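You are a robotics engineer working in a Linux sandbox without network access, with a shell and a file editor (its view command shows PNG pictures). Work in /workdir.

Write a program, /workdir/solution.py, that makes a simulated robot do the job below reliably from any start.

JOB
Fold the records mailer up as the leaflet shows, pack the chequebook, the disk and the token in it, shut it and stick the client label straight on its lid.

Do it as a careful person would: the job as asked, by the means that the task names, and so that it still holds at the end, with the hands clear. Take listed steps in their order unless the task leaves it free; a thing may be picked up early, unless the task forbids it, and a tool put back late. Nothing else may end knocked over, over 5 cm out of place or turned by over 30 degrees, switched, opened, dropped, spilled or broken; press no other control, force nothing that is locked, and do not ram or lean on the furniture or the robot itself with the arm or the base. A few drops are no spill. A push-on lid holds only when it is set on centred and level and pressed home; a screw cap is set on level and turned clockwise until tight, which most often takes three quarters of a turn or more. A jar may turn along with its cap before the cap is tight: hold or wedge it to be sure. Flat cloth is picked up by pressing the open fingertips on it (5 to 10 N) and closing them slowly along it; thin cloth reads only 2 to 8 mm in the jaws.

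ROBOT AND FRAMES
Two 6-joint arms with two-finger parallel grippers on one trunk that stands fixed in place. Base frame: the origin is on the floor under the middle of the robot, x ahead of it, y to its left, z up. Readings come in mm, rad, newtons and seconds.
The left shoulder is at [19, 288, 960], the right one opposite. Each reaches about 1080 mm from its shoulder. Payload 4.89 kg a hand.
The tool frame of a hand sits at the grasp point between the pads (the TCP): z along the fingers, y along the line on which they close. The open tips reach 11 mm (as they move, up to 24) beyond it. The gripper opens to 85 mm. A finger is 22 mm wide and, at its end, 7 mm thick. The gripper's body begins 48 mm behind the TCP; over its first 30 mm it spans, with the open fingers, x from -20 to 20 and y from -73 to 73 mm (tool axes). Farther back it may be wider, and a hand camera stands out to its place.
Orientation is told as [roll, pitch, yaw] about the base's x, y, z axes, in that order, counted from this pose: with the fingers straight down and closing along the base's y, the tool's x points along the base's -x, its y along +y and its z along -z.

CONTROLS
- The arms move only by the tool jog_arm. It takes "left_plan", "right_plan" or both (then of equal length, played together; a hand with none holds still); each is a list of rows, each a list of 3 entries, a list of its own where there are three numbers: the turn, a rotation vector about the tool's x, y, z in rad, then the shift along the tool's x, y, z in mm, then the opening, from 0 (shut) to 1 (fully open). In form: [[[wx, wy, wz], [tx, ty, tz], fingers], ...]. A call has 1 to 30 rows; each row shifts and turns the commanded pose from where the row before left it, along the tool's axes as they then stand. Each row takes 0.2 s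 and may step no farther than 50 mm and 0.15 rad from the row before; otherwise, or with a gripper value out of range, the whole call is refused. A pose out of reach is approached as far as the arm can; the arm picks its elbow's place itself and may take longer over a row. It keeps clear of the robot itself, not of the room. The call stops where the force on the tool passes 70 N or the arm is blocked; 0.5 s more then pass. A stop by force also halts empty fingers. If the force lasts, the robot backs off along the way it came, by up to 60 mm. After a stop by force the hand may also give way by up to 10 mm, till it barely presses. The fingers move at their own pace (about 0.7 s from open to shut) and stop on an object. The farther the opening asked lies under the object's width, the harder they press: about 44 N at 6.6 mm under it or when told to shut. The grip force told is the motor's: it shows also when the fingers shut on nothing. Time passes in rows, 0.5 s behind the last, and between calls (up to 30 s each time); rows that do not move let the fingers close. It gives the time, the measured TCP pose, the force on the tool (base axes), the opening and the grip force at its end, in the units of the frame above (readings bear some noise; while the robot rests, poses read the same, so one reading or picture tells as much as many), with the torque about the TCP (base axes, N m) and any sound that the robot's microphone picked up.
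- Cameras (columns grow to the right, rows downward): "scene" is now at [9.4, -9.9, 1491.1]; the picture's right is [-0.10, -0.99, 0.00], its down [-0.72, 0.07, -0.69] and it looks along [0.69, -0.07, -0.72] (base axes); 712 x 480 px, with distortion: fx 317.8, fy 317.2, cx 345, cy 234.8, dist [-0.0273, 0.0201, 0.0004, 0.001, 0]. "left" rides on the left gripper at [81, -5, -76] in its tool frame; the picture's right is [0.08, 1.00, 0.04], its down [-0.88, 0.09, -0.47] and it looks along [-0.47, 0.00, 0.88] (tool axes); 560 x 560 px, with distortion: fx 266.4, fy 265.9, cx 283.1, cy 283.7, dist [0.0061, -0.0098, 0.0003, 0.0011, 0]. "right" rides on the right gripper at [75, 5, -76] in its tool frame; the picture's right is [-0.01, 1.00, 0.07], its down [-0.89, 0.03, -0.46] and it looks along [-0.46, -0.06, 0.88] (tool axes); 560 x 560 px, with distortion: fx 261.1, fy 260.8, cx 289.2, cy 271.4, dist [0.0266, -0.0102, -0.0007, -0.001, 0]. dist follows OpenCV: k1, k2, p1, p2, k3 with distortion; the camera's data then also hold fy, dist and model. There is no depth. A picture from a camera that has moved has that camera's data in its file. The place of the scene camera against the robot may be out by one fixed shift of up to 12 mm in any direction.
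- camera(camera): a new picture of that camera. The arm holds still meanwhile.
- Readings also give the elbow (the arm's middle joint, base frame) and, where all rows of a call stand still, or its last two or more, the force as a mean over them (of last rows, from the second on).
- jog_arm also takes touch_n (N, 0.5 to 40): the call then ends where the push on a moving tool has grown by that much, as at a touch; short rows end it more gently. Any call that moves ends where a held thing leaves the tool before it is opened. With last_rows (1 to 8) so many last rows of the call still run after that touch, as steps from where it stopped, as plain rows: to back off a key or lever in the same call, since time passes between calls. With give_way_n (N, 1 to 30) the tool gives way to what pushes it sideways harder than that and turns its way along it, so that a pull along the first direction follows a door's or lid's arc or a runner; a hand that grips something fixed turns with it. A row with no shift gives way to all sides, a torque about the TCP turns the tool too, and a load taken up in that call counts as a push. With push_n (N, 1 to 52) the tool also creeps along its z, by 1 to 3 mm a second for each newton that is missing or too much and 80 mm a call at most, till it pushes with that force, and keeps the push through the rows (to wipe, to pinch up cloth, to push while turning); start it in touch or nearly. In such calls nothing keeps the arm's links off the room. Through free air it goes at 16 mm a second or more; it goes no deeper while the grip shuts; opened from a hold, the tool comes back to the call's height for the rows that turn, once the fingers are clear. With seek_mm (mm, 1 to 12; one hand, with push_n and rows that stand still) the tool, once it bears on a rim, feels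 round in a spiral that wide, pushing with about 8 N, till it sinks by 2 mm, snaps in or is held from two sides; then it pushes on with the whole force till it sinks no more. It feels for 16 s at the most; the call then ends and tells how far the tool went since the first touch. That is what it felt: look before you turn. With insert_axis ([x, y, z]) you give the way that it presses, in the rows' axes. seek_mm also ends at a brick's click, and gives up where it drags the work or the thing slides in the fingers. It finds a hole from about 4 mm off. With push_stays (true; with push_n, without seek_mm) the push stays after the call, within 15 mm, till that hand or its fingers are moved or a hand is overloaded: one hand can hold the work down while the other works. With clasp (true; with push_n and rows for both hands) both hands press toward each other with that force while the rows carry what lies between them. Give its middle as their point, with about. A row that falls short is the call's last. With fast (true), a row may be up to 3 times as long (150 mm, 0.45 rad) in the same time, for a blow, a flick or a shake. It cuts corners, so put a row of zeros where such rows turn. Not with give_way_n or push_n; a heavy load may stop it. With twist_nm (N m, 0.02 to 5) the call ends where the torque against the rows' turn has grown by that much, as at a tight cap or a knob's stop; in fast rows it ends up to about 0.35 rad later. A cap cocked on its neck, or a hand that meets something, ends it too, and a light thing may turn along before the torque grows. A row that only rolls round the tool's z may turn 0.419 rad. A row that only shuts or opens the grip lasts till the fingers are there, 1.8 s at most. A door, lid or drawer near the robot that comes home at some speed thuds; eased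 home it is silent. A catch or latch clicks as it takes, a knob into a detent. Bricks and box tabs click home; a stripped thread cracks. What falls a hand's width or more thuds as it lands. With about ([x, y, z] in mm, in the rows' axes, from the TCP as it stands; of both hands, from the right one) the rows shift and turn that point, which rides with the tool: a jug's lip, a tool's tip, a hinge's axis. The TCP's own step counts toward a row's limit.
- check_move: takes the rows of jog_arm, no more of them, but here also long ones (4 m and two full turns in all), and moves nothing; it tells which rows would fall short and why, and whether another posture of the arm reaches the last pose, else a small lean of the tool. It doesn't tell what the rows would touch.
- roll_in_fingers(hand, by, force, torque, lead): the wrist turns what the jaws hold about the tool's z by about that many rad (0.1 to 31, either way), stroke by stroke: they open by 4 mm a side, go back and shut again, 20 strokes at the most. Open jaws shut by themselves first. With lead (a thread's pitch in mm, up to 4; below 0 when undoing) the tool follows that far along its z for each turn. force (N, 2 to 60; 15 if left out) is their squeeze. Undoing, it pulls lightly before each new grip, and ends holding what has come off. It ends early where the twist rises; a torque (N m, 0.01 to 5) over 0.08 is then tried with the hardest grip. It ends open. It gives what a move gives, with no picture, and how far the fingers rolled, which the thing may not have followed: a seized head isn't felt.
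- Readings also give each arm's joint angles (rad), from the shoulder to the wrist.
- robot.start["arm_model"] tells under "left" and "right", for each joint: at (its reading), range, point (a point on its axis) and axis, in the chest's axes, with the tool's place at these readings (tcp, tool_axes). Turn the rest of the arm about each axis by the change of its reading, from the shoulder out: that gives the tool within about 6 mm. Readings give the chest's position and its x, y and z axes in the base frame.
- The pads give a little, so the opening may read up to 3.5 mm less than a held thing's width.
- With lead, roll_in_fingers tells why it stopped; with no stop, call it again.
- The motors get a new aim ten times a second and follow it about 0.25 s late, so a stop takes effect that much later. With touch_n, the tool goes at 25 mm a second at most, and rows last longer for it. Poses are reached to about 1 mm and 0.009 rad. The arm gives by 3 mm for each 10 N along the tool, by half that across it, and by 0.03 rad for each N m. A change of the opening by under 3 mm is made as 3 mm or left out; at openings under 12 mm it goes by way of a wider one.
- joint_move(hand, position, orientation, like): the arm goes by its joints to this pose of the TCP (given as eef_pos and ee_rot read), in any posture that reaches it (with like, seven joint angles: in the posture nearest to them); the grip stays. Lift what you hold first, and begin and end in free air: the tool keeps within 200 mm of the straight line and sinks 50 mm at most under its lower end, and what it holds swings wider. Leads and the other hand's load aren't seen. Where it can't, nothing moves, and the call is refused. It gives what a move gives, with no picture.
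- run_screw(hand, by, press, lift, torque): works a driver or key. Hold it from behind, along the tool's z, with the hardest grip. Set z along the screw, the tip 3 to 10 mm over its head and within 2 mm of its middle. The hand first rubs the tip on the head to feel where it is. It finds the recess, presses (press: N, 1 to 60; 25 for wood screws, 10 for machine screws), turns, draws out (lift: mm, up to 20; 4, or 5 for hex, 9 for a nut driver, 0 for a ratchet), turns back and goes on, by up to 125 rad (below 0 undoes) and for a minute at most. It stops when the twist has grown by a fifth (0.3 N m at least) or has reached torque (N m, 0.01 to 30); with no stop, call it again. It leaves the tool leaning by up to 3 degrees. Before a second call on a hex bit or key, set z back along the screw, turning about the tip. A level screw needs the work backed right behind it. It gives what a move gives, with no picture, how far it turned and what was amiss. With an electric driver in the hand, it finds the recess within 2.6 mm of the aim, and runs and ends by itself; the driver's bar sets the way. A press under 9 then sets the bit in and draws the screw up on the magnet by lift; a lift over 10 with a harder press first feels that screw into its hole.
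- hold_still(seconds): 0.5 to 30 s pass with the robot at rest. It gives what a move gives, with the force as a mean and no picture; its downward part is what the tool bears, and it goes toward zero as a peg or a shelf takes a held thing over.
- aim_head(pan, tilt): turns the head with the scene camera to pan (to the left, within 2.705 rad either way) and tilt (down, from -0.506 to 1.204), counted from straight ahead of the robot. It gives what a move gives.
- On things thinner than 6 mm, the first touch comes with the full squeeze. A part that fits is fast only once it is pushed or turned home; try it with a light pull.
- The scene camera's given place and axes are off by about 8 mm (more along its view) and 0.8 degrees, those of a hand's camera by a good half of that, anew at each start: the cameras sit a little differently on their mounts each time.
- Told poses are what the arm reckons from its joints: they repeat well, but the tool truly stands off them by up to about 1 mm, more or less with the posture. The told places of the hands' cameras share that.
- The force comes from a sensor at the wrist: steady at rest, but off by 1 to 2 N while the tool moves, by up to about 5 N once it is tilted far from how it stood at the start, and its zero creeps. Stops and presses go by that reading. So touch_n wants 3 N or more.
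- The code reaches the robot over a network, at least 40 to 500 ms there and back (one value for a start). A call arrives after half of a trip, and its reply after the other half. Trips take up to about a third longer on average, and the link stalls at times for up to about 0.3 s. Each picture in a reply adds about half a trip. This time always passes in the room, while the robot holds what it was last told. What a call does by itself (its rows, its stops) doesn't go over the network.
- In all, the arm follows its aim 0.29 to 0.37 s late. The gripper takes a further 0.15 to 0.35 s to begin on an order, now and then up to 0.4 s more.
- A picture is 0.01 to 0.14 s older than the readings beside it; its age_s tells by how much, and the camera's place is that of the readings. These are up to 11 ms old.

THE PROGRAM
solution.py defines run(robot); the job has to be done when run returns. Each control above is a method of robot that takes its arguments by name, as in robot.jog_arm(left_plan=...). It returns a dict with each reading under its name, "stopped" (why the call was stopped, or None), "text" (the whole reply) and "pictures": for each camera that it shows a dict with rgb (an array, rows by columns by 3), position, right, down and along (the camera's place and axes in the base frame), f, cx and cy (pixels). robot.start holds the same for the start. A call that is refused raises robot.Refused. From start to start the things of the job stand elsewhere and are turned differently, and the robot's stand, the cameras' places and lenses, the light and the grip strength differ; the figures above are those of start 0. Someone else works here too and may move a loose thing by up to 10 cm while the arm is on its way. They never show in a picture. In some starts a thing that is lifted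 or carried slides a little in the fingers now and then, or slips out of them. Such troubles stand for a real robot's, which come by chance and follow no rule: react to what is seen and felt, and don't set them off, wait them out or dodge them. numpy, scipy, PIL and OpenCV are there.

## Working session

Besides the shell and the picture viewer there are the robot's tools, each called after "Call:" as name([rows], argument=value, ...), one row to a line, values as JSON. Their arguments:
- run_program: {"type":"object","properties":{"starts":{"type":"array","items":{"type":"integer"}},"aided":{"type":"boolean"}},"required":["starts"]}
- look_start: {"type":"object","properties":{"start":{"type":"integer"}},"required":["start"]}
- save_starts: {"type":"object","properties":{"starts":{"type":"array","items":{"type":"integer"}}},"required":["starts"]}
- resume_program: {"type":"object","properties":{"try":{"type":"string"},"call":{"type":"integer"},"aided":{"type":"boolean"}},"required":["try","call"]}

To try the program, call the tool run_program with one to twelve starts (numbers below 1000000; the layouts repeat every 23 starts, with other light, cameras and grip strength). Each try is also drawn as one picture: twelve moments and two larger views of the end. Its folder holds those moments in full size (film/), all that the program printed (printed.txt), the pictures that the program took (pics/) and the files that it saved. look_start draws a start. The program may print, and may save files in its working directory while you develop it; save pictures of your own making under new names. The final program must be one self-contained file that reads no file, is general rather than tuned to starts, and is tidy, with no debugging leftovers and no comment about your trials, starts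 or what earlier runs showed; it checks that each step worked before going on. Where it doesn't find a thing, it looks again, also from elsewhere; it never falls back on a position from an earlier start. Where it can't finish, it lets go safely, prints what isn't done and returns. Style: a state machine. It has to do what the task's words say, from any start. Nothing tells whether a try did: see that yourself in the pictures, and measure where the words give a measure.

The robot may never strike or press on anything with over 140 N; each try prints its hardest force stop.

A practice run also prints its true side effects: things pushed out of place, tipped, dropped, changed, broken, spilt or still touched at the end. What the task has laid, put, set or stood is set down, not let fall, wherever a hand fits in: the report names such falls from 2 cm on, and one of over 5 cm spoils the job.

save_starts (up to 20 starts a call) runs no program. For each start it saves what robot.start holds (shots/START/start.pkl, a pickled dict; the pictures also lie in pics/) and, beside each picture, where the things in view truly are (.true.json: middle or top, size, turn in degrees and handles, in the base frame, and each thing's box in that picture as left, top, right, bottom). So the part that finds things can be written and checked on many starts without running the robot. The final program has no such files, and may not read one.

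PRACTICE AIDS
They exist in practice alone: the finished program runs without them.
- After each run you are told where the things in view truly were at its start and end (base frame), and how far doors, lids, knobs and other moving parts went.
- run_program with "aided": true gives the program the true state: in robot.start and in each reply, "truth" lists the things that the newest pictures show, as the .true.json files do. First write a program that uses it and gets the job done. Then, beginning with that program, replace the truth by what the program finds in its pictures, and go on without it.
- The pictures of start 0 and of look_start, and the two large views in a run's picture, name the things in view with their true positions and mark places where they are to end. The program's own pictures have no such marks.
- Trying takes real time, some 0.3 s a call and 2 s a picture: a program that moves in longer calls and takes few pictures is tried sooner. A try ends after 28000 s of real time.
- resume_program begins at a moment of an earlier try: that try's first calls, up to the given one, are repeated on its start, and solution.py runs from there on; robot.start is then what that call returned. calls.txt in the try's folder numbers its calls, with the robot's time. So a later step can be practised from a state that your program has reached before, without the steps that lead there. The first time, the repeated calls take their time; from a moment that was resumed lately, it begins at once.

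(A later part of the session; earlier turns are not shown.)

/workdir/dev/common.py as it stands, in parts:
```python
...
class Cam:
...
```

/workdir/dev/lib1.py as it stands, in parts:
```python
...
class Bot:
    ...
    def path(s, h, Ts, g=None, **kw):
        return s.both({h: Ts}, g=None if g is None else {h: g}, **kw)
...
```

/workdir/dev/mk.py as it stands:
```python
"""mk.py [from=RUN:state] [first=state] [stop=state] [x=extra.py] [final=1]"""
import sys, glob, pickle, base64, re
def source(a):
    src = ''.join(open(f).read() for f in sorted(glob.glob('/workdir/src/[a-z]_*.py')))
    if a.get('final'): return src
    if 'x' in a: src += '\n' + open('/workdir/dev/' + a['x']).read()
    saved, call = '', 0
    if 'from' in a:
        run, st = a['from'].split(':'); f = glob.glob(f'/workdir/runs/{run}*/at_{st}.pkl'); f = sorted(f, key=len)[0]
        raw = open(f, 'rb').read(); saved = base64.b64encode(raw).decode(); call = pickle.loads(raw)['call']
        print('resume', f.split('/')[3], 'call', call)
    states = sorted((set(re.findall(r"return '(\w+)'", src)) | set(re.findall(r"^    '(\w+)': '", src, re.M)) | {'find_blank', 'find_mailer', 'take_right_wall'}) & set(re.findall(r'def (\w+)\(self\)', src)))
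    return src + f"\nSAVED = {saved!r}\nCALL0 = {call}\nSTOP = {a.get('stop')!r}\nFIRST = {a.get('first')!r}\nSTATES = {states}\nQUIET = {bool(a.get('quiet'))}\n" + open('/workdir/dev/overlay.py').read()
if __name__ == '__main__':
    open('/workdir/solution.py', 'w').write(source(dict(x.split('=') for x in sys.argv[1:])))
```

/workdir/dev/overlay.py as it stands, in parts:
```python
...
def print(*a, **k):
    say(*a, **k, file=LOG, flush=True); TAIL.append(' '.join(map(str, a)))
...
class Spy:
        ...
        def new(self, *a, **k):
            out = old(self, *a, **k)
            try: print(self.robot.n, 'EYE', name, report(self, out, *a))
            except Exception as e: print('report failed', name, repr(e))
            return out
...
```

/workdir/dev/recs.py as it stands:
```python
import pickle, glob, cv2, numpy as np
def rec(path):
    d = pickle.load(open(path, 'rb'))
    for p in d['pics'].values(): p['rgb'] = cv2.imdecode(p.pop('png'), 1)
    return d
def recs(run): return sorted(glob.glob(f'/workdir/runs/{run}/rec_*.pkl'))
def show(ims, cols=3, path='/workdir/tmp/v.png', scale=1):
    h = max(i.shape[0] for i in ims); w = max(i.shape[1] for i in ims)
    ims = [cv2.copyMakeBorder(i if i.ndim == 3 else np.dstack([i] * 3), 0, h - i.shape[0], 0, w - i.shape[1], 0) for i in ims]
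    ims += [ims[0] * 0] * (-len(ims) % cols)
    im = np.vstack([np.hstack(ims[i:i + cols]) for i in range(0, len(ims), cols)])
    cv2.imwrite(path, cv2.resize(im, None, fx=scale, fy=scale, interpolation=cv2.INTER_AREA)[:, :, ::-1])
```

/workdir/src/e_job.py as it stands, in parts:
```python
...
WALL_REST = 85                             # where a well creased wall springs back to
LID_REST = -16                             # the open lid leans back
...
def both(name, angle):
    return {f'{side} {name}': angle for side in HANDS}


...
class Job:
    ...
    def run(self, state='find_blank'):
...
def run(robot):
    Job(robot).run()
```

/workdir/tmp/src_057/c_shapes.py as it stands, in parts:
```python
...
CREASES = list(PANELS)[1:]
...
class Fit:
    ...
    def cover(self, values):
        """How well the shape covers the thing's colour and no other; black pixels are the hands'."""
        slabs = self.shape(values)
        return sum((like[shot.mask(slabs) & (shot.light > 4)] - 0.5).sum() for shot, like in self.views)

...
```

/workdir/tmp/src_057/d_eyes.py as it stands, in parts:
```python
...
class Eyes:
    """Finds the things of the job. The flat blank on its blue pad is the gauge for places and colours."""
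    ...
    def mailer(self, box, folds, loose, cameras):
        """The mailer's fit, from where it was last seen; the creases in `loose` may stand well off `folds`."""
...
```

```bash
cd /workdir && python3 dev/mk.py stop=square_walls && cat dev/overlay.py && cat dev/common.py && python3 -c "
from PIL import Image
ims=[Image.open(f'runs/057_start86/pics/{n}.png') for n in ('168_scene','169_left','170_right')]
W=sum(i.width for i in ims); o=Image.new('RGB',(W,560)); x=0
for i in ims: o.paste(i,(x,0)); x+=i.width
o.save('tmp/v.png')"
```

```text
# ======== practice overlay
import pickle, base64, sys, traceback
LOG = open('log.txt', 'w'); TAIL = []; say = print
def print(*a, **k):
    say(*a, **k, file=LOG, flush=True); TAIL.append(' '.join(map(str, a)))
np.set_printoptions(precision=1, suppress=True, linewidth=200)
SHORT = {'front wall': 'F', 'back wall': 'B', 'lid': 'Lid', 'tuck flap': 'Tk', 'left lid wing': 'LW', 'right lid wing': 'RW',
         'left front ear': 'LFe', 'right front ear': 'RFe', 'left back ear': 'LBe', 'right back ear': 'RBe',
         'left outer wall': 'LO', 'left wall top': 'LT', 'left inner wall': 'LI', 'right outer wall': 'RO', 'right wall top': 'RT', 'right inner wall': 'RI'}
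def truth(r): return {t['name']: t for t in r.get('truth', [])}
LOCAL = {'left front ear': (-114, -92), 'front wall': (0, -93.1), 'left wall top': (-163.5, 0), 'left outer wall': (-125.4, 0), 'left inner wall': (-200.7, 0),
         'right front ear': (114, -92), 'left lid wing': (-105, 185.6), 'right lid wing': (105, 185.6), 'left back ear': (-114, 92.2), 'right back ear': (114, 92.2),
         'right outer wall': (125.4, 0), 'back wall': (0, 93.7), 'tuck flap': (0, 273.7), 'lid': (0, 185.6), 'right wall top': (163.5, 0), 'right inner wall': (200.7, 0)}
def flat_truth(r):
    d = truth(r); m = d['records mailer']
    A = [(0, 0)]; B = [m['centre'][:2]]
    for k, v in LOCAL.items():
        t = d.get('records mailer ' + k)
        if t and abs(t['centre'][2] - m['centre'][2]) < 3: A.append(v); B.append(t['centre'][:2])
    A = np.array(A, float); B = np.array(B, float)
    a = (A - A.mean(0)) @ [1, 1j]; c = (B - B.mean(0)) @ [1, 1j]
    yaw = np.degrees(np.angle((c * a.conj()).sum())) if len(A) > 2 else m['yaw']
    z = (m['foot_top_z'][0] + m['centre'][2] - 1.5 + m['foot_top_z'][1] - 3) / 3
    return level(*(B.mean(0) - turn(Z, yaw)[:2, :2] @ A.mean(0)), z, yaw)
STD = ('time_s', 'left_', 'right_', 'chest', 'head', 'left joints', 'right joints', 'stopped')
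class Spy:
    def __init__(s, robot):
        s.r = robot; s.start = dict(robot.start); s.Refused = robot.Refused; s.n = CALL0; s.job = None; s.ang = {}; s.m = None; s.T = {}
    def __getattr__(s, name):
        def call(**kw):
            r = getattr(s.r, name)(**kw); s.n += 1
            if name == 'jog_arm' and not QUIET: s.log(r, [h for h in HANDS if h + '_plan' in kw][0])
            if name == 'camera' and not QUIET:
                s.T.update(truth(r)); c = kw['camera']; p = dict(r['pictures'][c]); p['png'] = cv2.imencode('.png', p.pop('rgb'))[1]
                pickle.dump(dict(pics={c: p}, truth=truth(r), poses={h: s.job.arms.pose(h) for h in HANDS}), open(f'pic_{s.n:03d}.pkl', 'wb'))
            return r
        return call
    def log(s, r, h):
        f = sys._getframe(); names = []
        while f:
            if isinstance(f.f_locals.get('self'), Job) and f.f_code.co_name not in ('stroke', 'run', 'over', 'reach', 'new'): names.append(f'{f.f_code.co_name[:9]}:{f.f_lineno - f.f_code.co_firstlineno}')
            f = f.f_back
        M = s.job.box if s.job.box is not None else np.eye(4)
        T = pose(Rotation.from_euler('xyz', r[h + '_ee_rot']).as_matrix() @ np.diag([-1., 1, -1]), r[h + '_eef_pos'])
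        tip = apply(inv(M) @ T, (0, 0, tip_reach(min(85, r[h + '_finger_gap'])))); F = M[:3, :3].T @ r[h + '_contact_force']
        d = truth(r); o = []
        m = d.get('records mailer')
        if m:
            q = apply(inv(M), m['centre']) - (0, 0, 1.5); t = f"M({q[0]:.0f},{q[1]:.0f},{q[2]:.0f} y{wrap(m['yaw'] - yaw_of(M)):.0f} t{m['tilt']})".replace('-0', '0')
            if t != s.m: o.append(t); s.m = t
        for k, v in SHORT.items():
            t = d.get('records mailer ' + k)
            fine = v in ('RT', 'RI', 'LT', 'LI')
            if t and abs(t['now'] - s.ang.get(v, 0)) > (0.4 if fine else 1.2): s.ang[v] = t['now']; o.append(f"{v}={t['now']:.{int(fine)}f}")
        ex = [l for l in r['text'].split('\n') if l and not l.startswith(STD)]
        print(s.n, names[0] if names else '', h[0].upper(), '%.0f,%.0f,%.0f' % tuple(tip), 'F%.0f,%.0f,%.0f' % tuple(F.round() + 0), 'g%.1f' % r[h + '_finger_gap'], *o, (r['stopped'] or '')[18:60], *[e[:90] for e in ex])
_LAST = [0, None]; _search, _refine = Shot.search, Fit.refine
def _s(self, *a):
    out = _search(self, *a); _LAST[0] = out[0]; return out
def _r(self, *a):
    _LAST[1] = self; return _refine(self, *a)
Shot.search, Fit.refine, Eyes.last = _s, _r, _LAST
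def _spy_eyes():
    def wrap_(name, report):
        old = getattr(Eyes, name)
        def new(self, *a, **k):
            out = old(self, *a, **k)
            try: print(self.robot.n, 'EYE', name, report(self, out, *a))
            except Exception as e: print('report failed', name, repr(e))
            return out
        setattr(Eyes, name, new)
    def err(self, name, T, period=360):
        t = self.robot.T.get(name)
        return '' if not t or 'yaw' not in t else 'err %.1f %.1f %.1f y%.1f' % (*apply(inv(T), t['centre']), wrap(t['yaw'] - yaw_of(T), period))
    at = lambda self, T: 'pad %.0f %.0f %.1f y%.0f ' % (*(inv(self.pad) @ T)[:3, 3], yaw_of(inv(self.pad) @ T))
    wrap_('calibrate', lambda s, B, *a: 'z %.1f ' % B[2, 3] + err(s, 'records mailer', B @ shift(0, 0, 1.5)))
    wrap_('desk_edge', lambda s, x, *a: x)
    wrap_('mailer', lambda s, f, box, folds, loose, cams: 'match %.2f moved %.1f %.1f y%.1f ' % (f.match, *(inv(box) @ place_of(f.values))[:2, 3], yaw_of(inv(box) @ place_of(f.values))) + err(s, 'records mailer', place_of(f.values) @ shift(0, 0, 1.5)) + ''.join(' %s=%.0f' % (SHORT[c.replace('wing', 'lid wing')], f.values[c]) for c in CREASES if c in loose))
    wrap_('item', lambda s, v, shot, name, *a: f'{name} {bool(v)} c%.2f m%.2f w%.0f ' % (s.last[0], s.last[1].match, s.last[1].values['width']) + at(s, place_of(s.last[1].values)) + err(s, name, place_of(s.last[1].values) @ shift(0, 0, 8), 180))
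    wrap_('label', lambda s, v, *a: f'{bool(v)} c%.2f m%.2f droop %.0f ' % (s.last[0], s.last[1].match, s.last[1].values['droop']) + 'off %.1f %.1f %.1f y%.1f ' % (*(inv(place_of(a[2])) @ place_of(s.last[1].values))[:3, 3], s.last[1].values['yaw'] - a[2]['yaw']) + err(s, 'client label', label_frame(s.last[1].values)))
if not QUIET: _spy_eyes()
def run(robot):
    spy = Spy(robot); state = 'find_blank'
    if SAVED:
        d = pickle.loads(base64.b64decode(SAVED)); spy.start.update(d['start'])
        job = Job.__new__(Job); job.arms = Arms.__new__(Arms); job.eyes = Eyes.__new__(Eyes)
        job.__dict__.update(d['job']); job.arms.__dict__.update(d['arms']); job.eyes.__dict__.update(d['eyes'])
        job.arms.__dict__.setdefault('clicks', 0); job.arms.__dict__.setdefault('carrying', set())
        job.robot = job.arms.robot = job.eyes.robot = spy; state = FIRST or d['state']
    else:
        job = Job(spy)
    spy.job = job
    keep = lambda o, *no: {k: v for k, v in o.items() if k not in no}
    class Stop(BaseException): pass
    def wrapped(name, fn):
        def go():
            print(f"== {name} call {spy.n} t={job.arms.reply['time_s']:.0f}")
            if not QUIET:
                a = keep(job.arms.__dict__, 'robot'); a['reply'] = keep(a['reply'], 'pictures')
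                pickle.dump(dict(state=name, call=spy.n, start=keep(spy.start, 'pictures', 'truth'), job={k: v for k, v in keep(job.__dict__, 'arms', 'eyes', 'robot', 'surveyed').items() if not callable(v)},
                                 arms=a, eyes=keep(job.eyes.__dict__, 'robot', 'last')), open(f'at_{name}.pkl', 'wb'))
            if name == STOP: raise Stop
            return fn()
        return go
    for name in STATES: setattr(job, name, wrapped(name, getattr(job, name)))
    try: job.run(state)
    except Stop: pass
    except Trouble as e: print('TROUBLE', e)
    print('END', ' '.join(f'{k}={v:.0f}' for k, v in spy.ang.items()))
    say([l for l in TAIL if l.startswith('==')][-1], *[l[:150] for l in TAIL if re.match(r'TROUBLE|Not done|[a-z_]+: ', l)], sep='\n')
import os; os.environ["OMP_NUM_THREADS"] = os.environ["OPENBLAS_NUM_THREADS"] = "1"
import sys, json, os, time; sys.path.insert(0, '/workdir/dev')
from recs import *
import mk
_cwd = os.getcwd(); os.makedirs('/tmp/dry', exist_ok=True); os.chdir('/tmp/dry'); exec(mk.source({'quiet': 1})); os.chdir(_cwd); print = say
np.set_printoptions(precision=2, suppress=True, linewidth=220)
def start_of(n):
    st = pickle.load(open(f'/workdir/shots/{n}/start.pkl', 'rb')); d = {}
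    for c in ('scene', 'left', 'right'):
        for t in json.load(open(f'/workdir/shots/{n}/pics/000_{c}.true.json'))['things']: d[t['name']] = t
    st['truth'] = list(d.values()); M = flat_truth(st); L = d['client label']
    return st, d, M, level(*L['centre'][:2], M[2, 3], L['yaw']) @ shift(-246, -43, 0)
def overlay(shot, slabs, like=None, zoom=2, crop=True, reach=3):
    im = cv2.resize(shot.rgb.clip(0, 255).astype(np.uint8), None, fx=zoom, fy=zoom, interpolation=cv2.INTER_CUBIC)
    w, n = shot.contour(slabs)
    if not len(w): return im
    p = shot.pixels(w @ np.concatenate(slabs).reshape(-1, 3))
    g, c = shot.edges(p, n, like, reach) if like is not None else (0 * p[:, 0], 1 + 0 * p[:, 0])
    for q, gg, cc in zip(p, g, c): cv2.circle(im, tuple(int(v) for v in ((q + .5) * zoom - .5).round()), 1, (0, 255, 0) if cc > .3 and abs(gg) < 1.5 else (255, 0, 255), -1)
    if crop:
        a = np.maximum(0, (p.min(0) - 25) * zoom).astype(int); b = ((p.max(0) + 25) * zoom).astype(int); im = im[a[1]:b[1], a[0]:b[0]]
    return im
RUNS = [r.split('/')[-1] for r in sorted(glob.glob('/workdir/runs/05[03]_*') + glob.glob('/workdir/runs/048_start3'))]
def survey_shots(run, mounts):
    S = []
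    for f in recs(run)[:6]:
        d = rec(f)
        S += [Shot(c, p, mounts[c]) for c, p in d['pics'].items() if len(d['pics']) == 1 or c == 'scene']
    return S
from multiprocessing import Pool
class Cam:
    def __init__(s, pics): s.pics = pics
    def camera(s, camera): return dict(pictures=s.pics)
def eyes_of(run):
    e = Eyes(None); e.mounts, e.tints, e.pad = pickle.load(open(f'/workdir/tmp/eyes_{run}.pkl', 'rb')); return e
```

View /workdir/tmp/v.png

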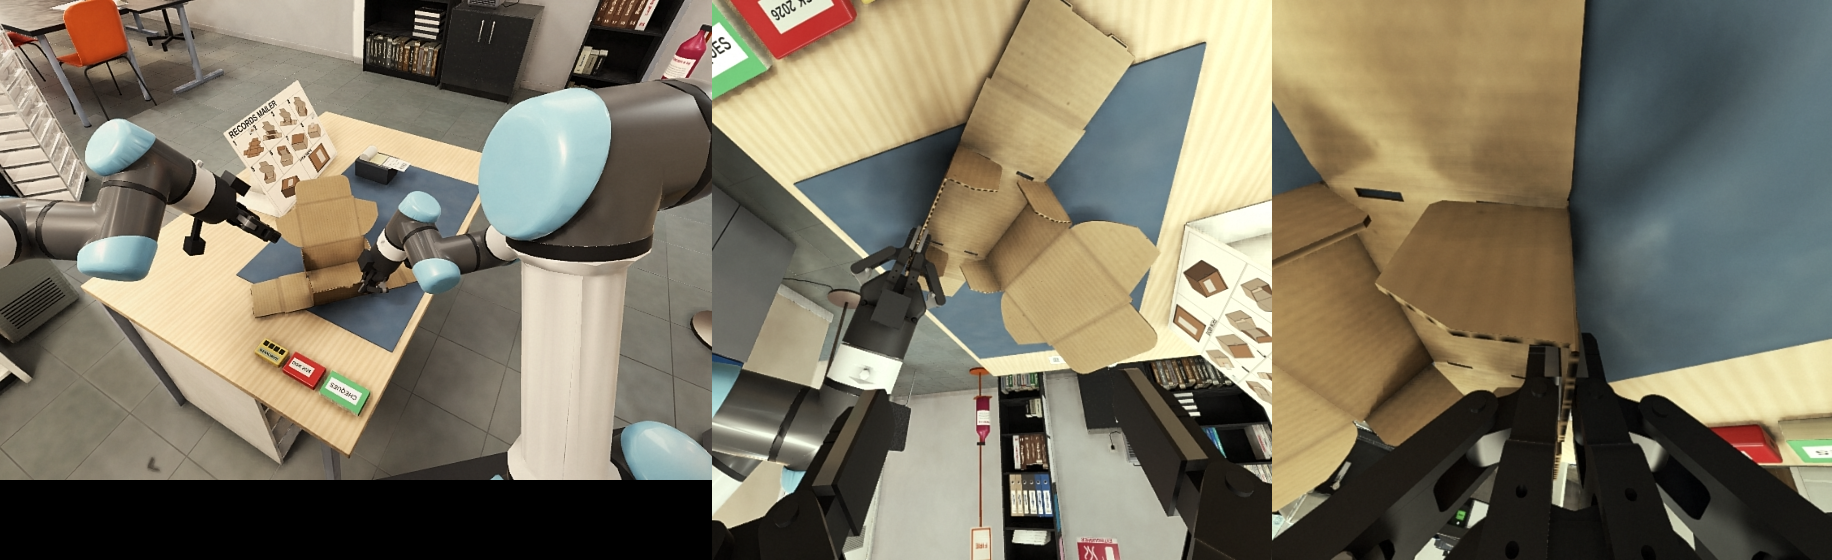

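```bash
cd /workdir && sed -i 's/if name == STOP: raise Stop/if STOP and name in STOP.split(","): raise Stop/' dev/overlay.py && python3 dev/mk.py stop=square_walls,find_mailer && cat src/c_shapes.py
```

```text
# ---------------------------------------------------------------- shapes, as sets of flat slabs

def rectangle(x0, x1, y0, y1):
    return np.array([(x0, y0), (x1, y0), (x1, y1), (x0, y1)], float)


def centred(length, width):
    return rectangle(-length / 2, length / 2, -width / 2, width / 2)


def slab(outline, bottom, top):
    """The lower and the upper corner for each point of a convex outline."""
    return np.array([[(x, y, bottom), (x, y, top)] for x, y in outline], float)


def blank_panels():
    """name: (parent, way from the hinge to the panel, the hinge's distance that way, slab).

    The mailer's frame lies under the middle of its base, with x to the right and y toward the lid.
    """
    flap = [(75, 242.8), (75, 281), (72.3, 292.5), (63.5, 301.3), (51.5, 304.4)]
    panels = {'base': (None, Y, 0, centred(181.6, 118)),
              'front wall': ('base', -Y, 59, rectangle(-87.5, 87.5, -126.8, -59)),
              'back wall': ('base', Y, 59, rectangle(-87.5, 87.5, 59, 128)),
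              'lid': ('back wall', Y, 128, rectangle(-79.3, 79.3, 128, 242.8)),
              'tuck flap': ('lid', Y, 242.8, flap + [(-x, y) for x, y in flap[::-1]])}
    ear = np.array([(87.5, 62), (141.5, 62), (141.5, 110), (116, 123.7), (87.5, 125.5)])
    wing = np.array([(79.3, 129), (99, 135.7), (116.5, 148), (139, 178.5), (139, 214.5), (79.3, 235.4)])
    for side, s in SIDE.items():
        for name, parent, hinge, outline in (
                ('front ear', 'front wall', 87.5, ear * (1, -1)), ('back ear', 'back wall', 87.5, ear),
                ('wing', 'lid', 79.3, wing), ('outer wall', 'base', 90.8, rectangle(90.8, 160, -60, 60)),
                ('wall top', side + ' outer wall', 160, rectangle(160, 167.3, -56, 56)),
                ('inner wall', side + ' wall top', 167.3, [(167.3, -56), (233.3, -53), (233.3, 53), (167.3, 56)])):
            panels[f'{side} {name}'] = (parent, s * X, hinge, np.multiply(outline, (s, 1)))
    return {name: (*link, slab(outline, 0, 3)) for name, (*link, outline) in panels.items()}


PANELS = blank_panels()
CREASES = list(PANELS)[1:]
PAD_SIZE = (740, 470)
PAD_THICKNESS = 4
LABEL = centred(60, 80)
LABEL_FREE_END = rectangle(-30, 30, -40, 2)
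LABEL_PINCH = (0, -26, -1)


def place_of(values):
    return level(values['x'], values['y'], values['z'], values['yaw'])


def values_of(place):
    return dict(zip('xyz', place[:3, 3]), yaw=yaw_of(place))


def rocked_back(angle):
    return turn(X, -angle, (0, 59, 1.5))


def mailer_shape(values):
    frames = {None: place_of(values) @ turn(Y, values.get('tilt', 0)) @ rocked_back(values.get('rock', 0))}
    for name, (parent, way, hinge, _) in PANELS.items():
        fold = values.get(name, 0)
        frames[name] = frames[parent] @ turn((way[1], -way[0], 0), fold, way * hinge + 1.5 * Z) if fold else frames[parent]
    return [apply(frames[name], panel[3]) for name, panel in PANELS.items()]


def pad_shape(values):
    return [apply(place_of(values), slab(centred(*PAD_SIZE), -PAD_THICKNESS, 0))]


def label_frame(values):
    return place_of(values) @ turn(X, -values['droop'], LABEL_PINCH)


def item_shape(values):
    return [apply(place_of(values), slab(centred(values['length'], values['width']), 0, values['height']))]


# ---------------------------------------------------------------- pictures, and shapes fitted to them

def ramp(x, zero, one):
    return np.clip((x - zero) / (one - zero), 0, 1)


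def normalised(vectors):
    return vectors / (np.linalg.norm(vectors, axis=-1, keepdims=True) + 1e-9)


def sample(image, pixels):
    pixels = pixels.astype(np.float32)
    return cv2.remap(image, pixels[..., 0], pixels[..., 1], cv2.INTER_LINEAR)


class Shot:
    """A picture and its camera. `mount` is how that sits off its told pose: a turn and a shift."""

    def __init__(self, camera, picture, mount):
        self.camera, self.mount = camera, mount
        axes = np.column_stack([picture[axis] for axis in ('right', 'down', 'along')])
        self.told = pose(Rotation.from_matrix(axes).as_matrix(), picture['position'])
        self.focus = (picture['f'], picture.get('fy', picture['f']))
        self.centre, self.distortion = (picture['cx'], picture['cy']), picture.get('dist', (0,) * 5)
        self.rgb = cv2.GaussianBlur(np.asarray(picture['rgb'], np.float32), (0, 0), 0.7)
        self.size = np.array(self.rgb.shape[1::-1])
        logs = np.log(self.rgb + 10)
        self.light, self.tint = logs[..., 1], logs[..., :2] - logs[..., 1:]

    def eye(self):
        return self.told @ pose(Rotation.from_rotvec(np.radians(self.mount[:3])).as_matrix(), self.mount[3:])

    def pixels(self, points):
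        seen = apply(inv(self.eye()), points)
        flat = seen[..., :2] / np.maximum(seen[..., 2:], 5)
        near = flat / np.maximum(1, np.linalg.norm(flat, axis=-1, keepdims=True) / 1.6)
        k1, k2, p1, p2, k3 = self.distortion
        r2 = (near ** 2).sum(-1, keepdims=True)
        bent = flat * (1 + r2 * (k1 + r2 * (k2 + r2 * k3))) + 2 * near * (near @ (p2, p1))[..., None] + r2 * (p2, p1)
        return bent * self.focus + self.centre

    def shows(self, pixels, margin=0):
        return ((pixels > margin) & (pixels < self.size - 1 - margin)).all(-1)

    def mask(self, slabs, grow=0):
        """The pixels that the slabs cover."""
        mask = np.zeros(self.light.shape, np.uint8)
        corners = np.round(8 * self.pixels(np.concatenate(slabs))).astype(np.int32)
        for part in np.split(corners, np.cumsum([len(s) for s in slabs])[:-1]):
            cv2.fillConvexPoly(mask, cv2.convexHull(part.reshape(-1, 2)), 1, shift=3)
        if grow:
            mask = (cv2.dilate if grow > 0 else cv2.erode)(mask, np.ones((2 * abs(grow) + 1,) * 2, np.uint8))
        return mask.view(bool)

    def tint_of(self, mask):
        require(mask.any(), f'the {self.camera} camera looks past the work')
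        return np.median(self.tint[mask], 0)

    def from_above(self, image, plane, size, cell):
        """The image as it falls on a patch round the plane's origin: columns along x, rows along y."""
        x, y = np.meshgrid(*(np.arange(-n, n + 1) * cell for n in np.floor_divide(size, 2 * cell)))
        return sample(image.astype(np.float32), self.pixels(apply(plane, np.dstack([x, y, 0 * x]))))

    def search(self, score, slabs, plane, size, cell, yaws, rim):
        """The best contrast in `score` between the slabs' outline and a rim round it, and its place on the plane."""
        view, found = self.from_above(score, plane, size, cell), []
        half = int((np.linalg.norm(np.concatenate(slabs), axis=-1).max() + rim) / cell) + 1
        for yaw in yaws:
            inside = np.zeros((2 * half + 1,) * 2, np.uint8)
            for corners in slabs:
                outline = apply(turn(Z, yaw), corners[:, 0])[:, :2] / cell + half
                cv2.fillConvexPoly(inside, np.round(8 * outline).astype(np.int32), 1, shift=3)
            around = (cv2.distanceTransform(1 - inside, cv2.DIST_L2, 3) <= rim / cell) - inside
            contrast = cv2.filter2D(view, -1, inside / inside.sum() - around / around.sum(), borderType=cv2.BORDER_REPLICATE)
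            _, best, _, at = cv2.minMaxLoc(contrast)
            found.append((best, *(at - np.floor_divide(view.shape[::-1], 2)) * cell, yaw))
        best, x, y, yaw = max(found)
        return best, plane @ level(x, y, 0, yaw)

    def contour(self, slabs, spacing=5):
        """Points on the slabs' silhouette, as weights of their corners, and the outward normals in the picture."""
        eye = self.eye()[:3, 3]
        starts = np.cumsum([0] + [len(s) for s in slabs])
        after = np.concatenate([np.roll(np.arange(a, b), -1) for a, b in zip(starts, starts[1:])])
        corners = np.concatenate(slabs) - eye
        middles = np.concatenate([np.broadcast_to(s.mean(0), s.shape) for s in slabs]) - eye
        planes = normalised(np.cross(corners, corners[after]))
        planes *= -np.sign((planes * middles).sum(-1, keepdims=True))
        rise = corners[:, 1] - corners[:, 0]
        thin = np.linalg.norm(rise, axis=1) < 5
        outer = np.where(thin, (rise * middles[:, 0]).sum(-1) < 0, (planes[:, 0] * corners[:, 1]).sum(-1) > 0).astype(int)
        counts = (np.linalg.norm(corners[after, 0] - corners[:, 0], axis=1) / spacing).astype(int)
        edge = np.repeat(np.arange(len(corners)), counts)
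        along = np.concatenate([(np.arange(n) + 0.5) / max(n, 1) for n in counts])
        weights = np.zeros((len(edge), len(corners), 2))
        weights[np.arange(len(edge)), edge, outer[edge]] = 1 - along
        weights[np.arange(len(edge)), after[edge], outer[edge]] = along
        weights = weights.reshape(len(edge), -1)
        points = weights @ corners.reshape(-1, 3)
        beside = points + planes[edge, outer[edge]] * (3.2 + 0.004 * np.linalg.norm(points, axis=1, keepdims=True))
        covered = (np.maximum.reduceat(planes @ beside.T, starts[:-1]) < 0).any((0, 1))
        pixels = self.pixels(points + eye)
        keep = ~covered & self.shows(pixels, 4)
        return weights[keep], normalised(self.pixels(beside + eye) - pixels)[keep]

    def edges(self, pixels, normals, likeness, reach):
        """How far along each normal the thing's colour ends, and how clear that is (0 to 1)."""
        steps = np.arange(-reach - 2, reach + 2.1, 0.5)
        line = np.clip(pixels[:, None] + steps[:, None] * normals[:, None], 0, self.size - 1)
        colour, like = sample(self.rgb, line), sample(likeness, line)
        drop = np.maximum(0, like[:, :-8] - like[:, 8:])
        slope = np.linalg.norm(colour[:, 2:-6] - colour[:, 6:-2], axis=-1)
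        steps = steps[4:-4]
        best = (drop * np.sqrt(slope) * np.exp(-(steps / reach) ** 2)).argmax(1)
        peak = slope ** 4 * (np.abs(steps - steps[best, None]) < 1.6) + 1e-9
        rows = np.arange(len(best))
        return peak @ steps / peak.sum(1), ramp(drop[rows, best], 0.15, 0.6) * ramp(slope[rows, best], 3, 15)


MOUNT_SPREAD = {'scene': (0.7, 0.7, 0.7, 10, 10, 14), **{hand: (0.4, 0.4, 0.4, 3, 3, 4) for hand in HANDS}}


class Fit:
    """Lays a shape over some shots. `likeness` tells for each pixel how well its colour suits the thing."""

    def __init__(self, shape, guess, spread, shots, likeness):
        self.shape, self.guess, self.spread = shape, guess, spread
        self.values = dict(guess)
        self.views = [(shot, likeness(shot).astype(np.float32)) for shot in shots]
        self.match = 0

    def cover(self, values):
        """How well the shape covers the thing's colour and no other; black pixels are the hands'."""
        slabs = self.shape(values)
        return sum((like[shot.mask(slabs) & (shot.light > 4)] - 0.5).sum() for shot, like in self.views)

    def slide(self, steps):
        """The guess, shifted and turned in ever finer steps to where it covers best."""
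        values = self.guess
        for step in steps:
            for name, size in (('x', step), ('y', step), ('yaw', step / 2)):
                values = max(({**values, name: values[name] + k * size} for k in (0, -1, 1, -2, 2)), key=self.cover)
        return values

    def refine(self, reaches, calibrate=()):
        """Draw the silhouette onto the edges within each of `reaches` (pixels) in turn.

        The mounts of the cameras in `calibrate` are adjusted too.
        """
        names = list(self.spread)
        mounts = {shot.camera: shot.mount for shot, _ in self.views if shot.camera in calibrate}
        spread = np.concatenate([list(self.spread.values()), *(MOUNT_SPREAD[camera] for camera in mounts)])
        for reach in reaches:
            slabs = self.shape(self.values)
            variants = [slabs] + [self.shape({**self.values, name: self.values[name] + 0.01}) for name in names]
            corners = np.array([np.concatenate(variant).reshape(-1, 3) for variant in variants])
            terms = [self.terms(shot, like, slabs, corners, reach, mounts) for shot, like in self.views]
            slopes, gaps, clear = (np.concatenate(part) for part in zip(*terms))
            off = np.concatenate([[self.values[name] - self.guess[name] for name in names], *mounts.values()])
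            step = np.zeros(len(spread))
            for scale in (reach, reach / 2, reach / 4, reach / 4):
                weighted = slopes.T * clear / (1 + ((gaps - slopes @ step) / scale) ** 2) ** 2 / (1.5 * reach)
                step = np.linalg.solve(weighted @ slopes + np.diag(spread ** -2.0), weighted @ gaps - off / spread ** 2)
            self.values.update({name: self.values[name] + change for name, change in zip(names, step)})
            for mount, change in zip(mounts.values(), step[len(names):].reshape(-1, 6)):
                mount += change
            self.match = ((clear > 0.3) & (np.abs(gaps - slopes @ step) < 1.5)).sum() / max(len(gaps), 20)
        return self.values

    @staticmethod
    def terms(shot, like, slabs, corners, reach, mounts):
        """For each point of the silhouette: how it moves with each unknown, the gap to its edge, and its weight."""
        weights, normals = shot.contour(slabs)
        if not len(weights):
            return np.zeros((0, len(corners) - 1 + 6 * len(mounts))), [], []
        points = weights @ corners
        pixels, *moved = shot.pixels(points)
        for mount in mounts.values():
            for nudge in np.eye(6) * 0.01:
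                mount += nudge
                moved.append(shot.pixels(points[0]))
                mount -= nudge
        gaps, clear = shot.edges(pixels, normals, like, reach)
        nearness = 200 / np.linalg.norm(points[0] - shot.told[:3, 3], axis=1)
        return ((moved - pixels) * normals).sum(-1).T / 0.01 / np.hypot(1, nearness)[:, None], gaps / np.hypot(1, nearness), clear
```

Call:
run_program(starts=[86], aided=true)

```text
start 86: the program ran to its end; ended at 286 s after 144 calls; force stops 0; side effects: none; picture: runs/058_start86/film.png
truly, at the start (base frame, mm): records mailer middle [790.0, -317.0, 738.0], turned -35.0 degrees; chequebook middle [735.0, -46.0, 744.0], turned -30.0 degrees; records mailer inside top [792.0, -313.0, 739.0], turned -35.0 degrees; disk middle [577.0, -46.0, 745.0], turned -87.0 degrees; token middle [725.0, 77.0, 744.0], turned 27.0 degrees; client label middle [1065.0, -371.0, 807.0], turned -40.0 degrees; records mailer left front ear middle [644.0, -326.0, 738.0], turned to -0.0 degrees (shut 90.0, open 0.0); records mailer front wall middle [736.0, -393.0, 738.0], turned to 0.0 degrees (shut 90.0, open 0.0); records mailer right front ear middle [829.0, -458.0, 738.0], turned to -0.0 degrees (shut 90.0, open 0.0); records mailer left outer wall middle [688.0, -244.0, 738.0], turned to 0.0 degrees (shut 90.0, open 0.0); records mailer left wall top middle [657.0, -222.0, 738.0], turned to -0.0 degrees (shut 90.0, open 0.0); records mailer left inner wall middle [627.0, -200.0, 738.0], turned to -0.0 degrees (shut 90.0, open 0.0); records mailer right outer wall middle [892.0, -389.0, 738.0], turned to 0.0 degrees (shut 90.0, open 0.0); records mailer left back ear middle [751.0, -176.0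, 738.0], turned to 0.0 degrees (shut 90.0, open 0.0); records mailer back wall middle [844.0, -240.0, 738.0], turned to -0.0 degrees (shut 90.0, open 0.0); blue desk pad middle [848.0, -248.0, 734.0], turned -40.0 degrees
truly, at the end (base frame, mm): records mailer middle [641.0, -109.0, 738.0], turned -85.0 degrees; chequebook middle [340.0, -68.0, 740.0], turned 50.0 degrees; records mailer inside top [645.0, -108.0, 739.0], turned -85.0 degrees; disk middle [403.0, 10.0, 741.0], turned -130.0 degrees; token middle [460.0, 78.0, 740.0], turned 49.0 degrees; client label middle [1065.0, -371.0, 807.0], turned -40.0 degrees; records mailer left front ear middle [594.0, -24.0, 775.0], turned to 86.9 degrees (shut 90.0, open 0.0); records mailer right front ear middle [611.0, -200.0, 775.0], turned to 88.0 degrees (shut 90.0, open 0.0); records mailer left lid wing middle [758.0, 8.0, 843.0], turned to 0.1 degrees (shut 90.0, open 0.0); records mailer right lid wing middle [777.0, -202.0, 843.0], turned to 0.4 degrees (shut 90.0, open 0.0); records mailer left back ear middle [682.0, -15.0, 779.0], turned to 85.5 degrees (shut 90.0, open 0.0); records mailer right back ear middle [699.0, -192.0, 779.0], turned to 89.1 degrees (shut 90.0, open 0.0); records mailer left wall top middle [626.0, 54.0, 738.0], turned to -0.0 degrees (shut 90.0, open 0.0); records mailer right wall top middle [656.0, -271.0, 738.0], turned to -0.0 degrees (shut 90.0, open 0.0); records mailer left inner wall middle [623.0, 91.0, 738.0], turned to -0.0 degrees (shut 90.0, open 0.0); records mailer right inner wall middle [660.0, -309.0, 738.0], turned to -0.0 degrees (shut 90.0, open 0.0)
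truly, parts that move: records mailer left front ear turns from 90 (shut) to 0 (open) degrees: -0 at the start, -78 to 168.3 on the way, 86.9 at the end; records mailer front wall turns from 90 (shut) to 0 (open) degrees: 0 at the start, 0 to 161.4 on the way, 79.9 at the end; records mailer right front ear turns from 90 (shut) to 0 (open) degrees: -0 at the start, -78 to 171.1 on the way, 88 at the end; records mailer left outer wall turns from 90 (shut) to 0 (open) degrees: 0 at the start, 0 to 0.7 on the way, 0 at the end; records mailer left wall top turns from 90 (shut) to 0 (open) degrees: -0 at the start, -0 to -0 on the way, -0 at the end; records mailer left inner wall turns from 90 (shut) to 0 (open) degrees: -0 at the start, -0 to -0 on the way, -0 at the end; records mailer right outer wall turns from 90 (shut) to 0 (open) degrees: 0 at the start, 0 to 0.7 on the way, 0.2 at the end; records mailer left back ear turns from 90 (shut) to 0 (open) degrees: 0 at the start, -75.5 to 166.3 on the way, 85.5 at the end
== find_mailer call 144 t=286
fold_left_ears: the left front ear has not stayed folded
```

```bash
cd /workdir && grep -E "EYE mailer|==" runs/058_start86/log.txt | cut -c1-220; ls runs/058_start86/*.pkl | tail -5; cd dev && python3 redo.py 058_start86 fold_left_ears 136 137 138 LFe=88 LBe=88 B=66 F=80
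```

```text
== find_blank call 0 t=0
== survey call 1 t=0
== clear_space call 15 t=27
== feel_height call 46 t=86
== fetch_blank call 48 t=92
52 EYE mailer match 0.88 moved -0.4 -0.3 y0.1 err 0.4 -0.9 -0.0 y0.3
== break_creases call 61 t=112
81 EYE mailer match 0.70 moved -2.3 2.9 y-0.3 err 1.2 -0.7 -0.0 y0.1 F=19 B=12
== raise_back_wall call 81 t=148
94 EYE mailer match 0.65 moved 0.4 -0.1 y0.4 err 0.9 -0.6 -0.0 y-0.3 F=19 B=81 Lid=-15 LBe=-37 RBe=-37
== raise_front_wall call 94 t=181
109 EYE mailer match 0.84 moved 0.2 -1.4 y-0.3 err 0.6 -0.2 -0.0 y-0.1 F=81 B=81 Lid=-15 LFe=-39 LBe=-38 RFe=-36 RBe=-37
== fold_right_ears call 109 t=213
126 EYE mailer match 0.85 moved -1.0 1.1 y0.1 err 0.7 -0.2 -0.0 y-0.2 F=85 B=78 Lid=-16 LFe=-39 LBe=-28 RFe=88 RBe=87
== fold_left_ears call 126 t=248
139 EYE mailer match 0.72 moved -0.5 -0.6 y0.1 err 1.0 -0.6 -0.0 y-0.2 F=77 B=65 Lid=-16 LFe=88 LBe=89 RFe=89 RBe=84
== find_mailer call 144 t=286
runs/058_start86/pic_125.pkl
runs/058_start86/pic_126.pkl
runs/058_start86/pic_137.pkl
runs/058_start86/pic_138.pkl
runs/058_start86/pic_139.pklTraceback (most recent call last):
  File "/workdir/dev/redo.py", line 8, in <module>
    r = rec(f'/workdir/runs/{run}/pic_{int(a):03d}.pkl'); pics.update(r['pics']); T.update(r['truth'])
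  File "/workdir/dev/recs.py", line 3, in rec
    d = pickle.load(open(path, 'rb'))
                    ~~~~^^^^^^^^^^^^
FileNotFoundError: [Errno 2] No such file or directory: '/workdir/runs/058_start86/pic_136.pkl'
```

```bash
cd /workdir/dev && python3 redo.py 058_start86 fold_left_ears 137 138 139 LFe=88 LBe=88 B=66 F=80; cat ev_prev.py
```

```text
match 0.72 {'front wall': 77.5, 'back wall': 64.7, 'lid': -16.5, 'left front ear': 88.4, 'left back ear': 88.8, 'right front ear': 89.1, 'right back ear': 84.0, 'x': 641.5, 'y': -107.9, 'z': 736.5, 'yaw': -84.8}
truth [641.0, -109.0, 738.0] -85.0 0 {'F': 79.9, 'B': 64.2, 'LFe': 86.9, 'RFe': 88.0, 'LBe': 85.5, 'RBe': 89.1}
exec(open('/workdir/dev/common.py').read())
def one(run):
    out = []; log = open(run + '/log.txt').read()
    for st in ('raise_back_wall', 'raise_front_wall', 'fold_right_ears', 'fold_tuck_flap', 'shut_lid'):
        d = pickle.load(open(f'{run}/at_{st}.pkl', 'rb')); e = Eyes(None); e.__dict__.update(d['eyes'])
        n = int(re.findall(r'^(\d+) EYE mailer', log[log.index('== ' + st):], re.M)[st == 'shut_lid']); pics = {}; T = {}
        for i in range(n - 2, n + 1): r = rec(f'{run}/pic_{i:03d}.pkl'); pics.update(r['pics']); T.update(r['truth'])
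        e.robot = Cam(pics); folds = d['job']['folds']
        try:
            fit = e.mailer(d['job']['box'] @ level(12, -10, 0, 6), folds, {n for n in CREASES if folds[n]} - d['job']['locked'], list(pics))
            ref = T['records mailer']['centre'] if 'records mailer' in T else d['job']['box'][:3, 3]
            out.append('%.2f %4.1f |' % (fit.match, np.linalg.norm(apply(inv(place_of(fit.values)), ref)[:2])))
        except Trouble: out.append('   fail   |')
    return run[14:].ljust(12), *out
for r in Pool(2).map(one, [os.path.dirname(f) for f in sorted(glob.glob('/workdir/runs/055*/at_press_label.pkl'))]): print(*r)
```

View /workdir/tmp/v.png

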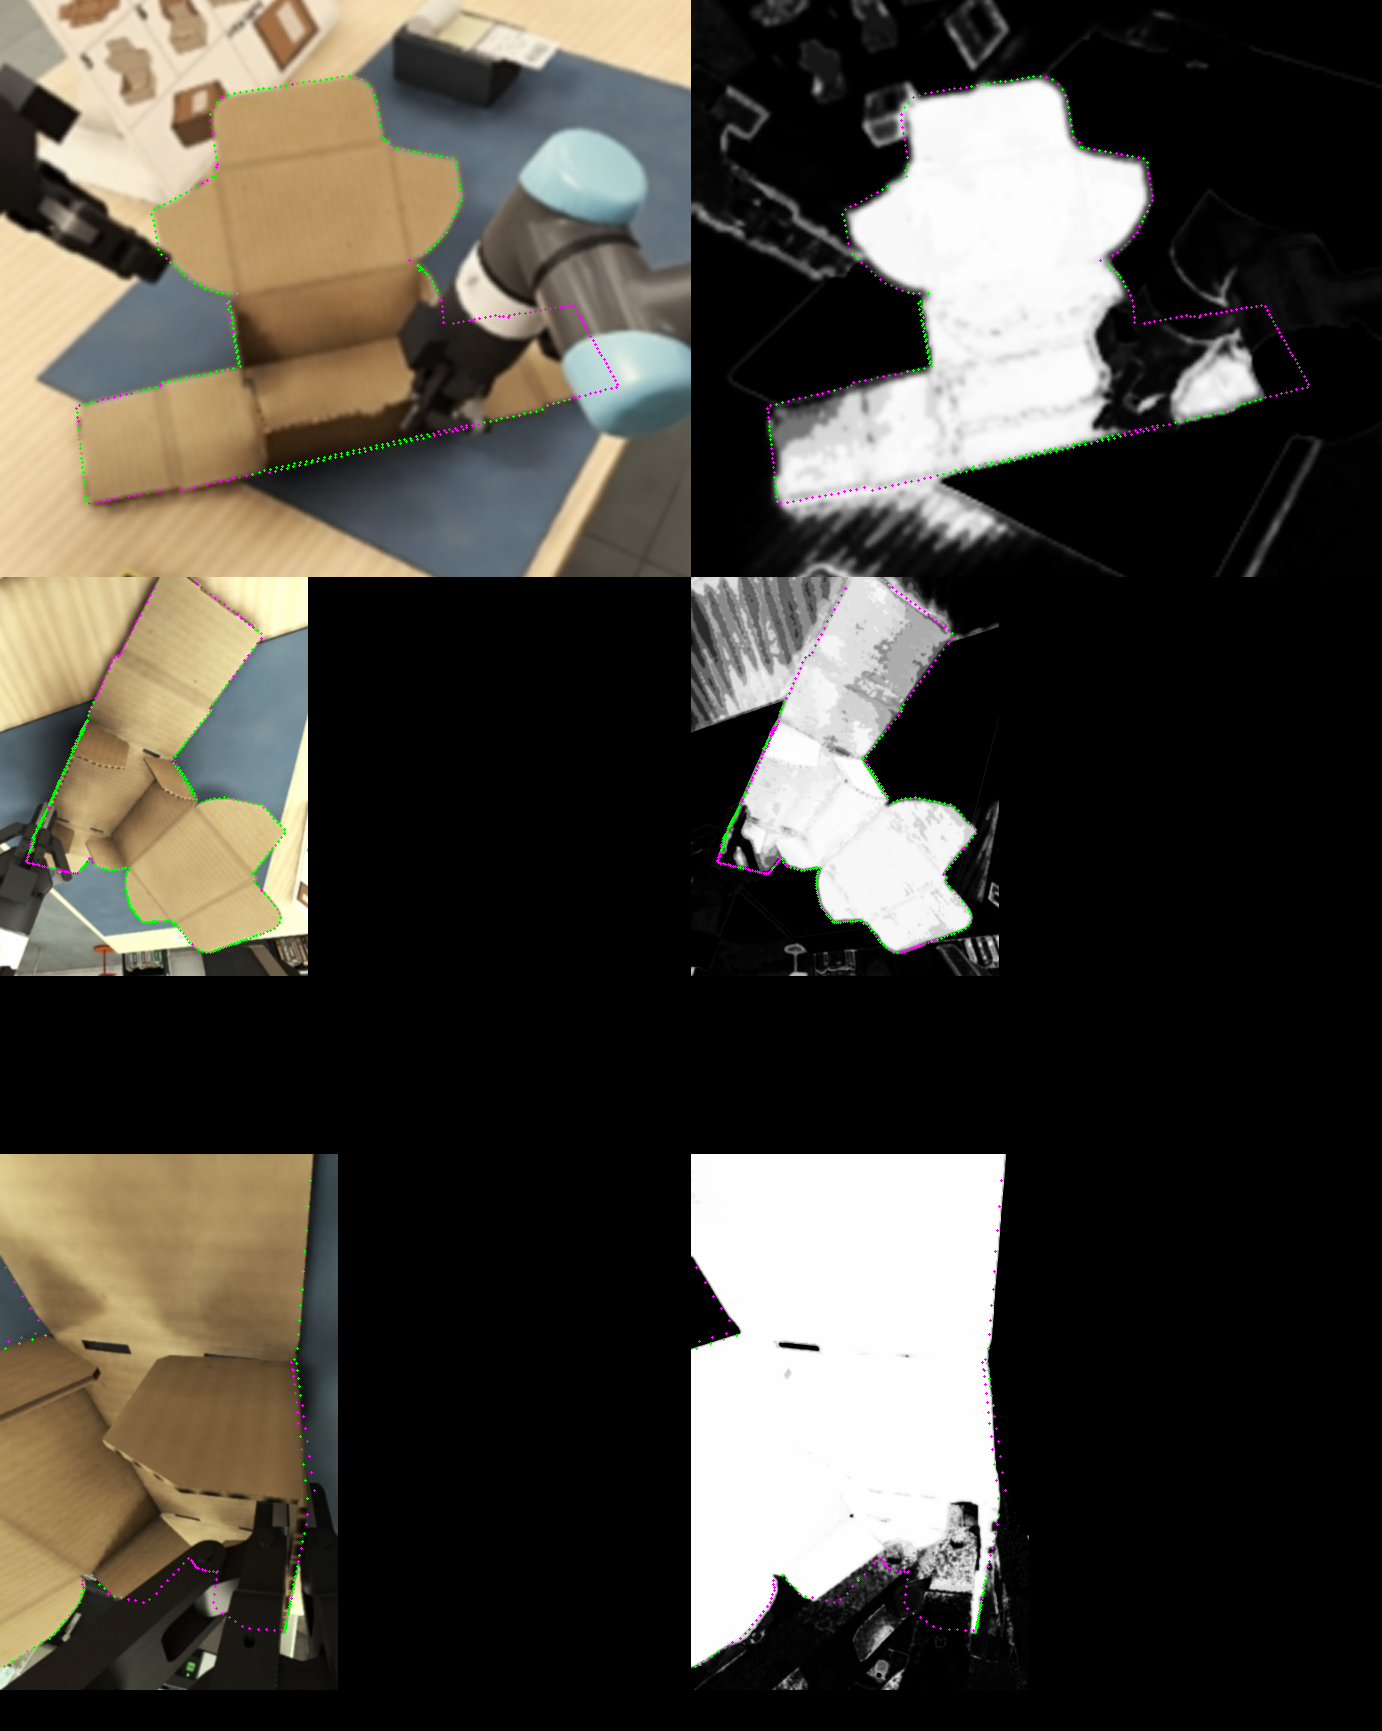

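```bash
cd /workdir && cat > dev/ev_fold.py <<'EOF'
"""margins of the fold checks: for pictures after the fold (should pass) and before it (should fail)"""
exec(open('/workdir/dev/common.py').read())
CASES = [('raise_back_wall', 0, {'back wall': 81, 'lid': LID_REST, **both('back ear', -36)}),
         ('raise_front_wall', 0, {'front wall': WALL_REST, **both('front ear', -38)}),
         ('fold_right_ears', 0, {'right front ear': 88, 'right back ear': 88, 'back wall': 70}),
         ('fold_left_ears', 0, {'left front ear': 88, 'left back ear': 88, 'back wall': 66, 'front wall': 80}),
         ('fold_tuck_flap', 0, {'lid': -25, 'tuck flap': 67}),
         ('shut_lid', 1, {'lid': 90, 'tuck flap': 88})]
def one(run):
    out = []; log = open(run + '/log.txt').read()
    for st, k, new in CASES:
        if not os.path.exists(f'{run}/at_{st}.pkl') or (sys.argv[1:] and st not in sys.argv[1:]): continue
        d = pickle.load(open(f'{run}/at_{st}.pkl', 'rb')); e = Eyes(None); e.__dict__.update(d['eyes'])
        ns = re.findall(r'^(\d+) EYE mailer', log[log.rindex('== ' + st):], re.M)
        if len(ns) <= k: continue
        n = int(ns[k]); pics = {}
        for i in range(n - 2, n + 1): pics.update(rec(f'{run}/pic_{i:03d}.pkl')['pics'])
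        e.robot = Cam(pics); old = d['job']['folds']; folds = {**old, **new}
        fit = e.mailer(d['job']['box'], folds, {n for n in CREASES if folds[n]} - d['job']['locked'], list(pics))
        views = fit.views
        for name in CREASES:
            if folds[name] - old[name] > 50:
                m = []
                for v in views:
                    fit.views = [v]; m.append(fit.cover(fit.values) - fit.cover({**fit.values, name: old[name]}))
                out.append('%s %s |' % (SHORT[name], ' '.join('%5.0f' % x for x in m)))
    return run[14:].ljust(12), *out
for r in Pool(2).map(one, [os.path.dirname(f) for f in sorted(glob.glob('/workdir/runs/05[58]*/at_fold_left_ears.pkl'))]): print(*r)
EOF
python3 dev/ev_fold.py
```

```text
055_start12  B  1067  7217  6631 | F   503  1995  3153 | RFe    52   234   682 | RBe   106    77   873 | LFe    48   261   -29 | LBe   107   678  2082 | Tk   479   802   933 | Lid  1283  3248  4622 |
055_start16  B  1293  9601  7263 | F   454  3464  4142 | RFe    60   314   886 | RBe    68   140  1110 | LFe    26   203   200 | LBe   148   835  1498 | Tk   450   775  1552 | Lid  1330  3740  4408 |
055_start27  B  1122  9896  8257 | F   468  3133  3512 | RFe    48   327   482 | RBe    59   145  1067 | LFe     5   143   187 | LBe   147  1061  1529 | Tk   450  1467  1889 | Lid  1240  4797  5319 |
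055_start39  B   770  8948  5756 | F   309  2653  2596 | RFe    38   297   615 | RBe    48   137   823 | LFe    20   364   175 | LBe    92   874  1267 | Tk   281  1095  1396 | Lid   850  4196  3577 |
055_start44  B   973  9666  7382 | F   574  2881  3932 | RFe    55   282   460 | RBe    44   129   987 | LFe     2   417   210 | LBe   149   847  3065 | Tk   448  1155  1642 | Lid  1169  3667  4481 |
055_start55  B  1229 11777  5281 | F   348  1558  2761 | RFe    66   403   504 | RBe    79   145   769 | LFe   -25   -98   195 | LBe   163  1040   628 | Tk   553  1267   897 | Lid  1539  4856  3647 |
055_start7   B   957  9317  6106 | F   574  3574  3199 | RFe    62   351   358 | RBe    23   140   804 | LFe    19   628   489 | LBe   149   957   936 | Tk   419  1633  1355 | Lid   900  4423  3801 |
055_start8   B  1015  7269  7413 | F   536  3268  4859 | RFe    52   319   941 | RBe    53   142  1101 | LFe    30   257    50 | LBe   130   938  1736 | Tk   412  1052  1503 | Lid  1136  4287  4846 |
058_start86  B  1196 11821  5097 | F   468  1951  2857 | RFe    58   341   444 | RBe    75   157   759 | LFe   -21  -145   -29 | LBe   177  1056  1698 |
```

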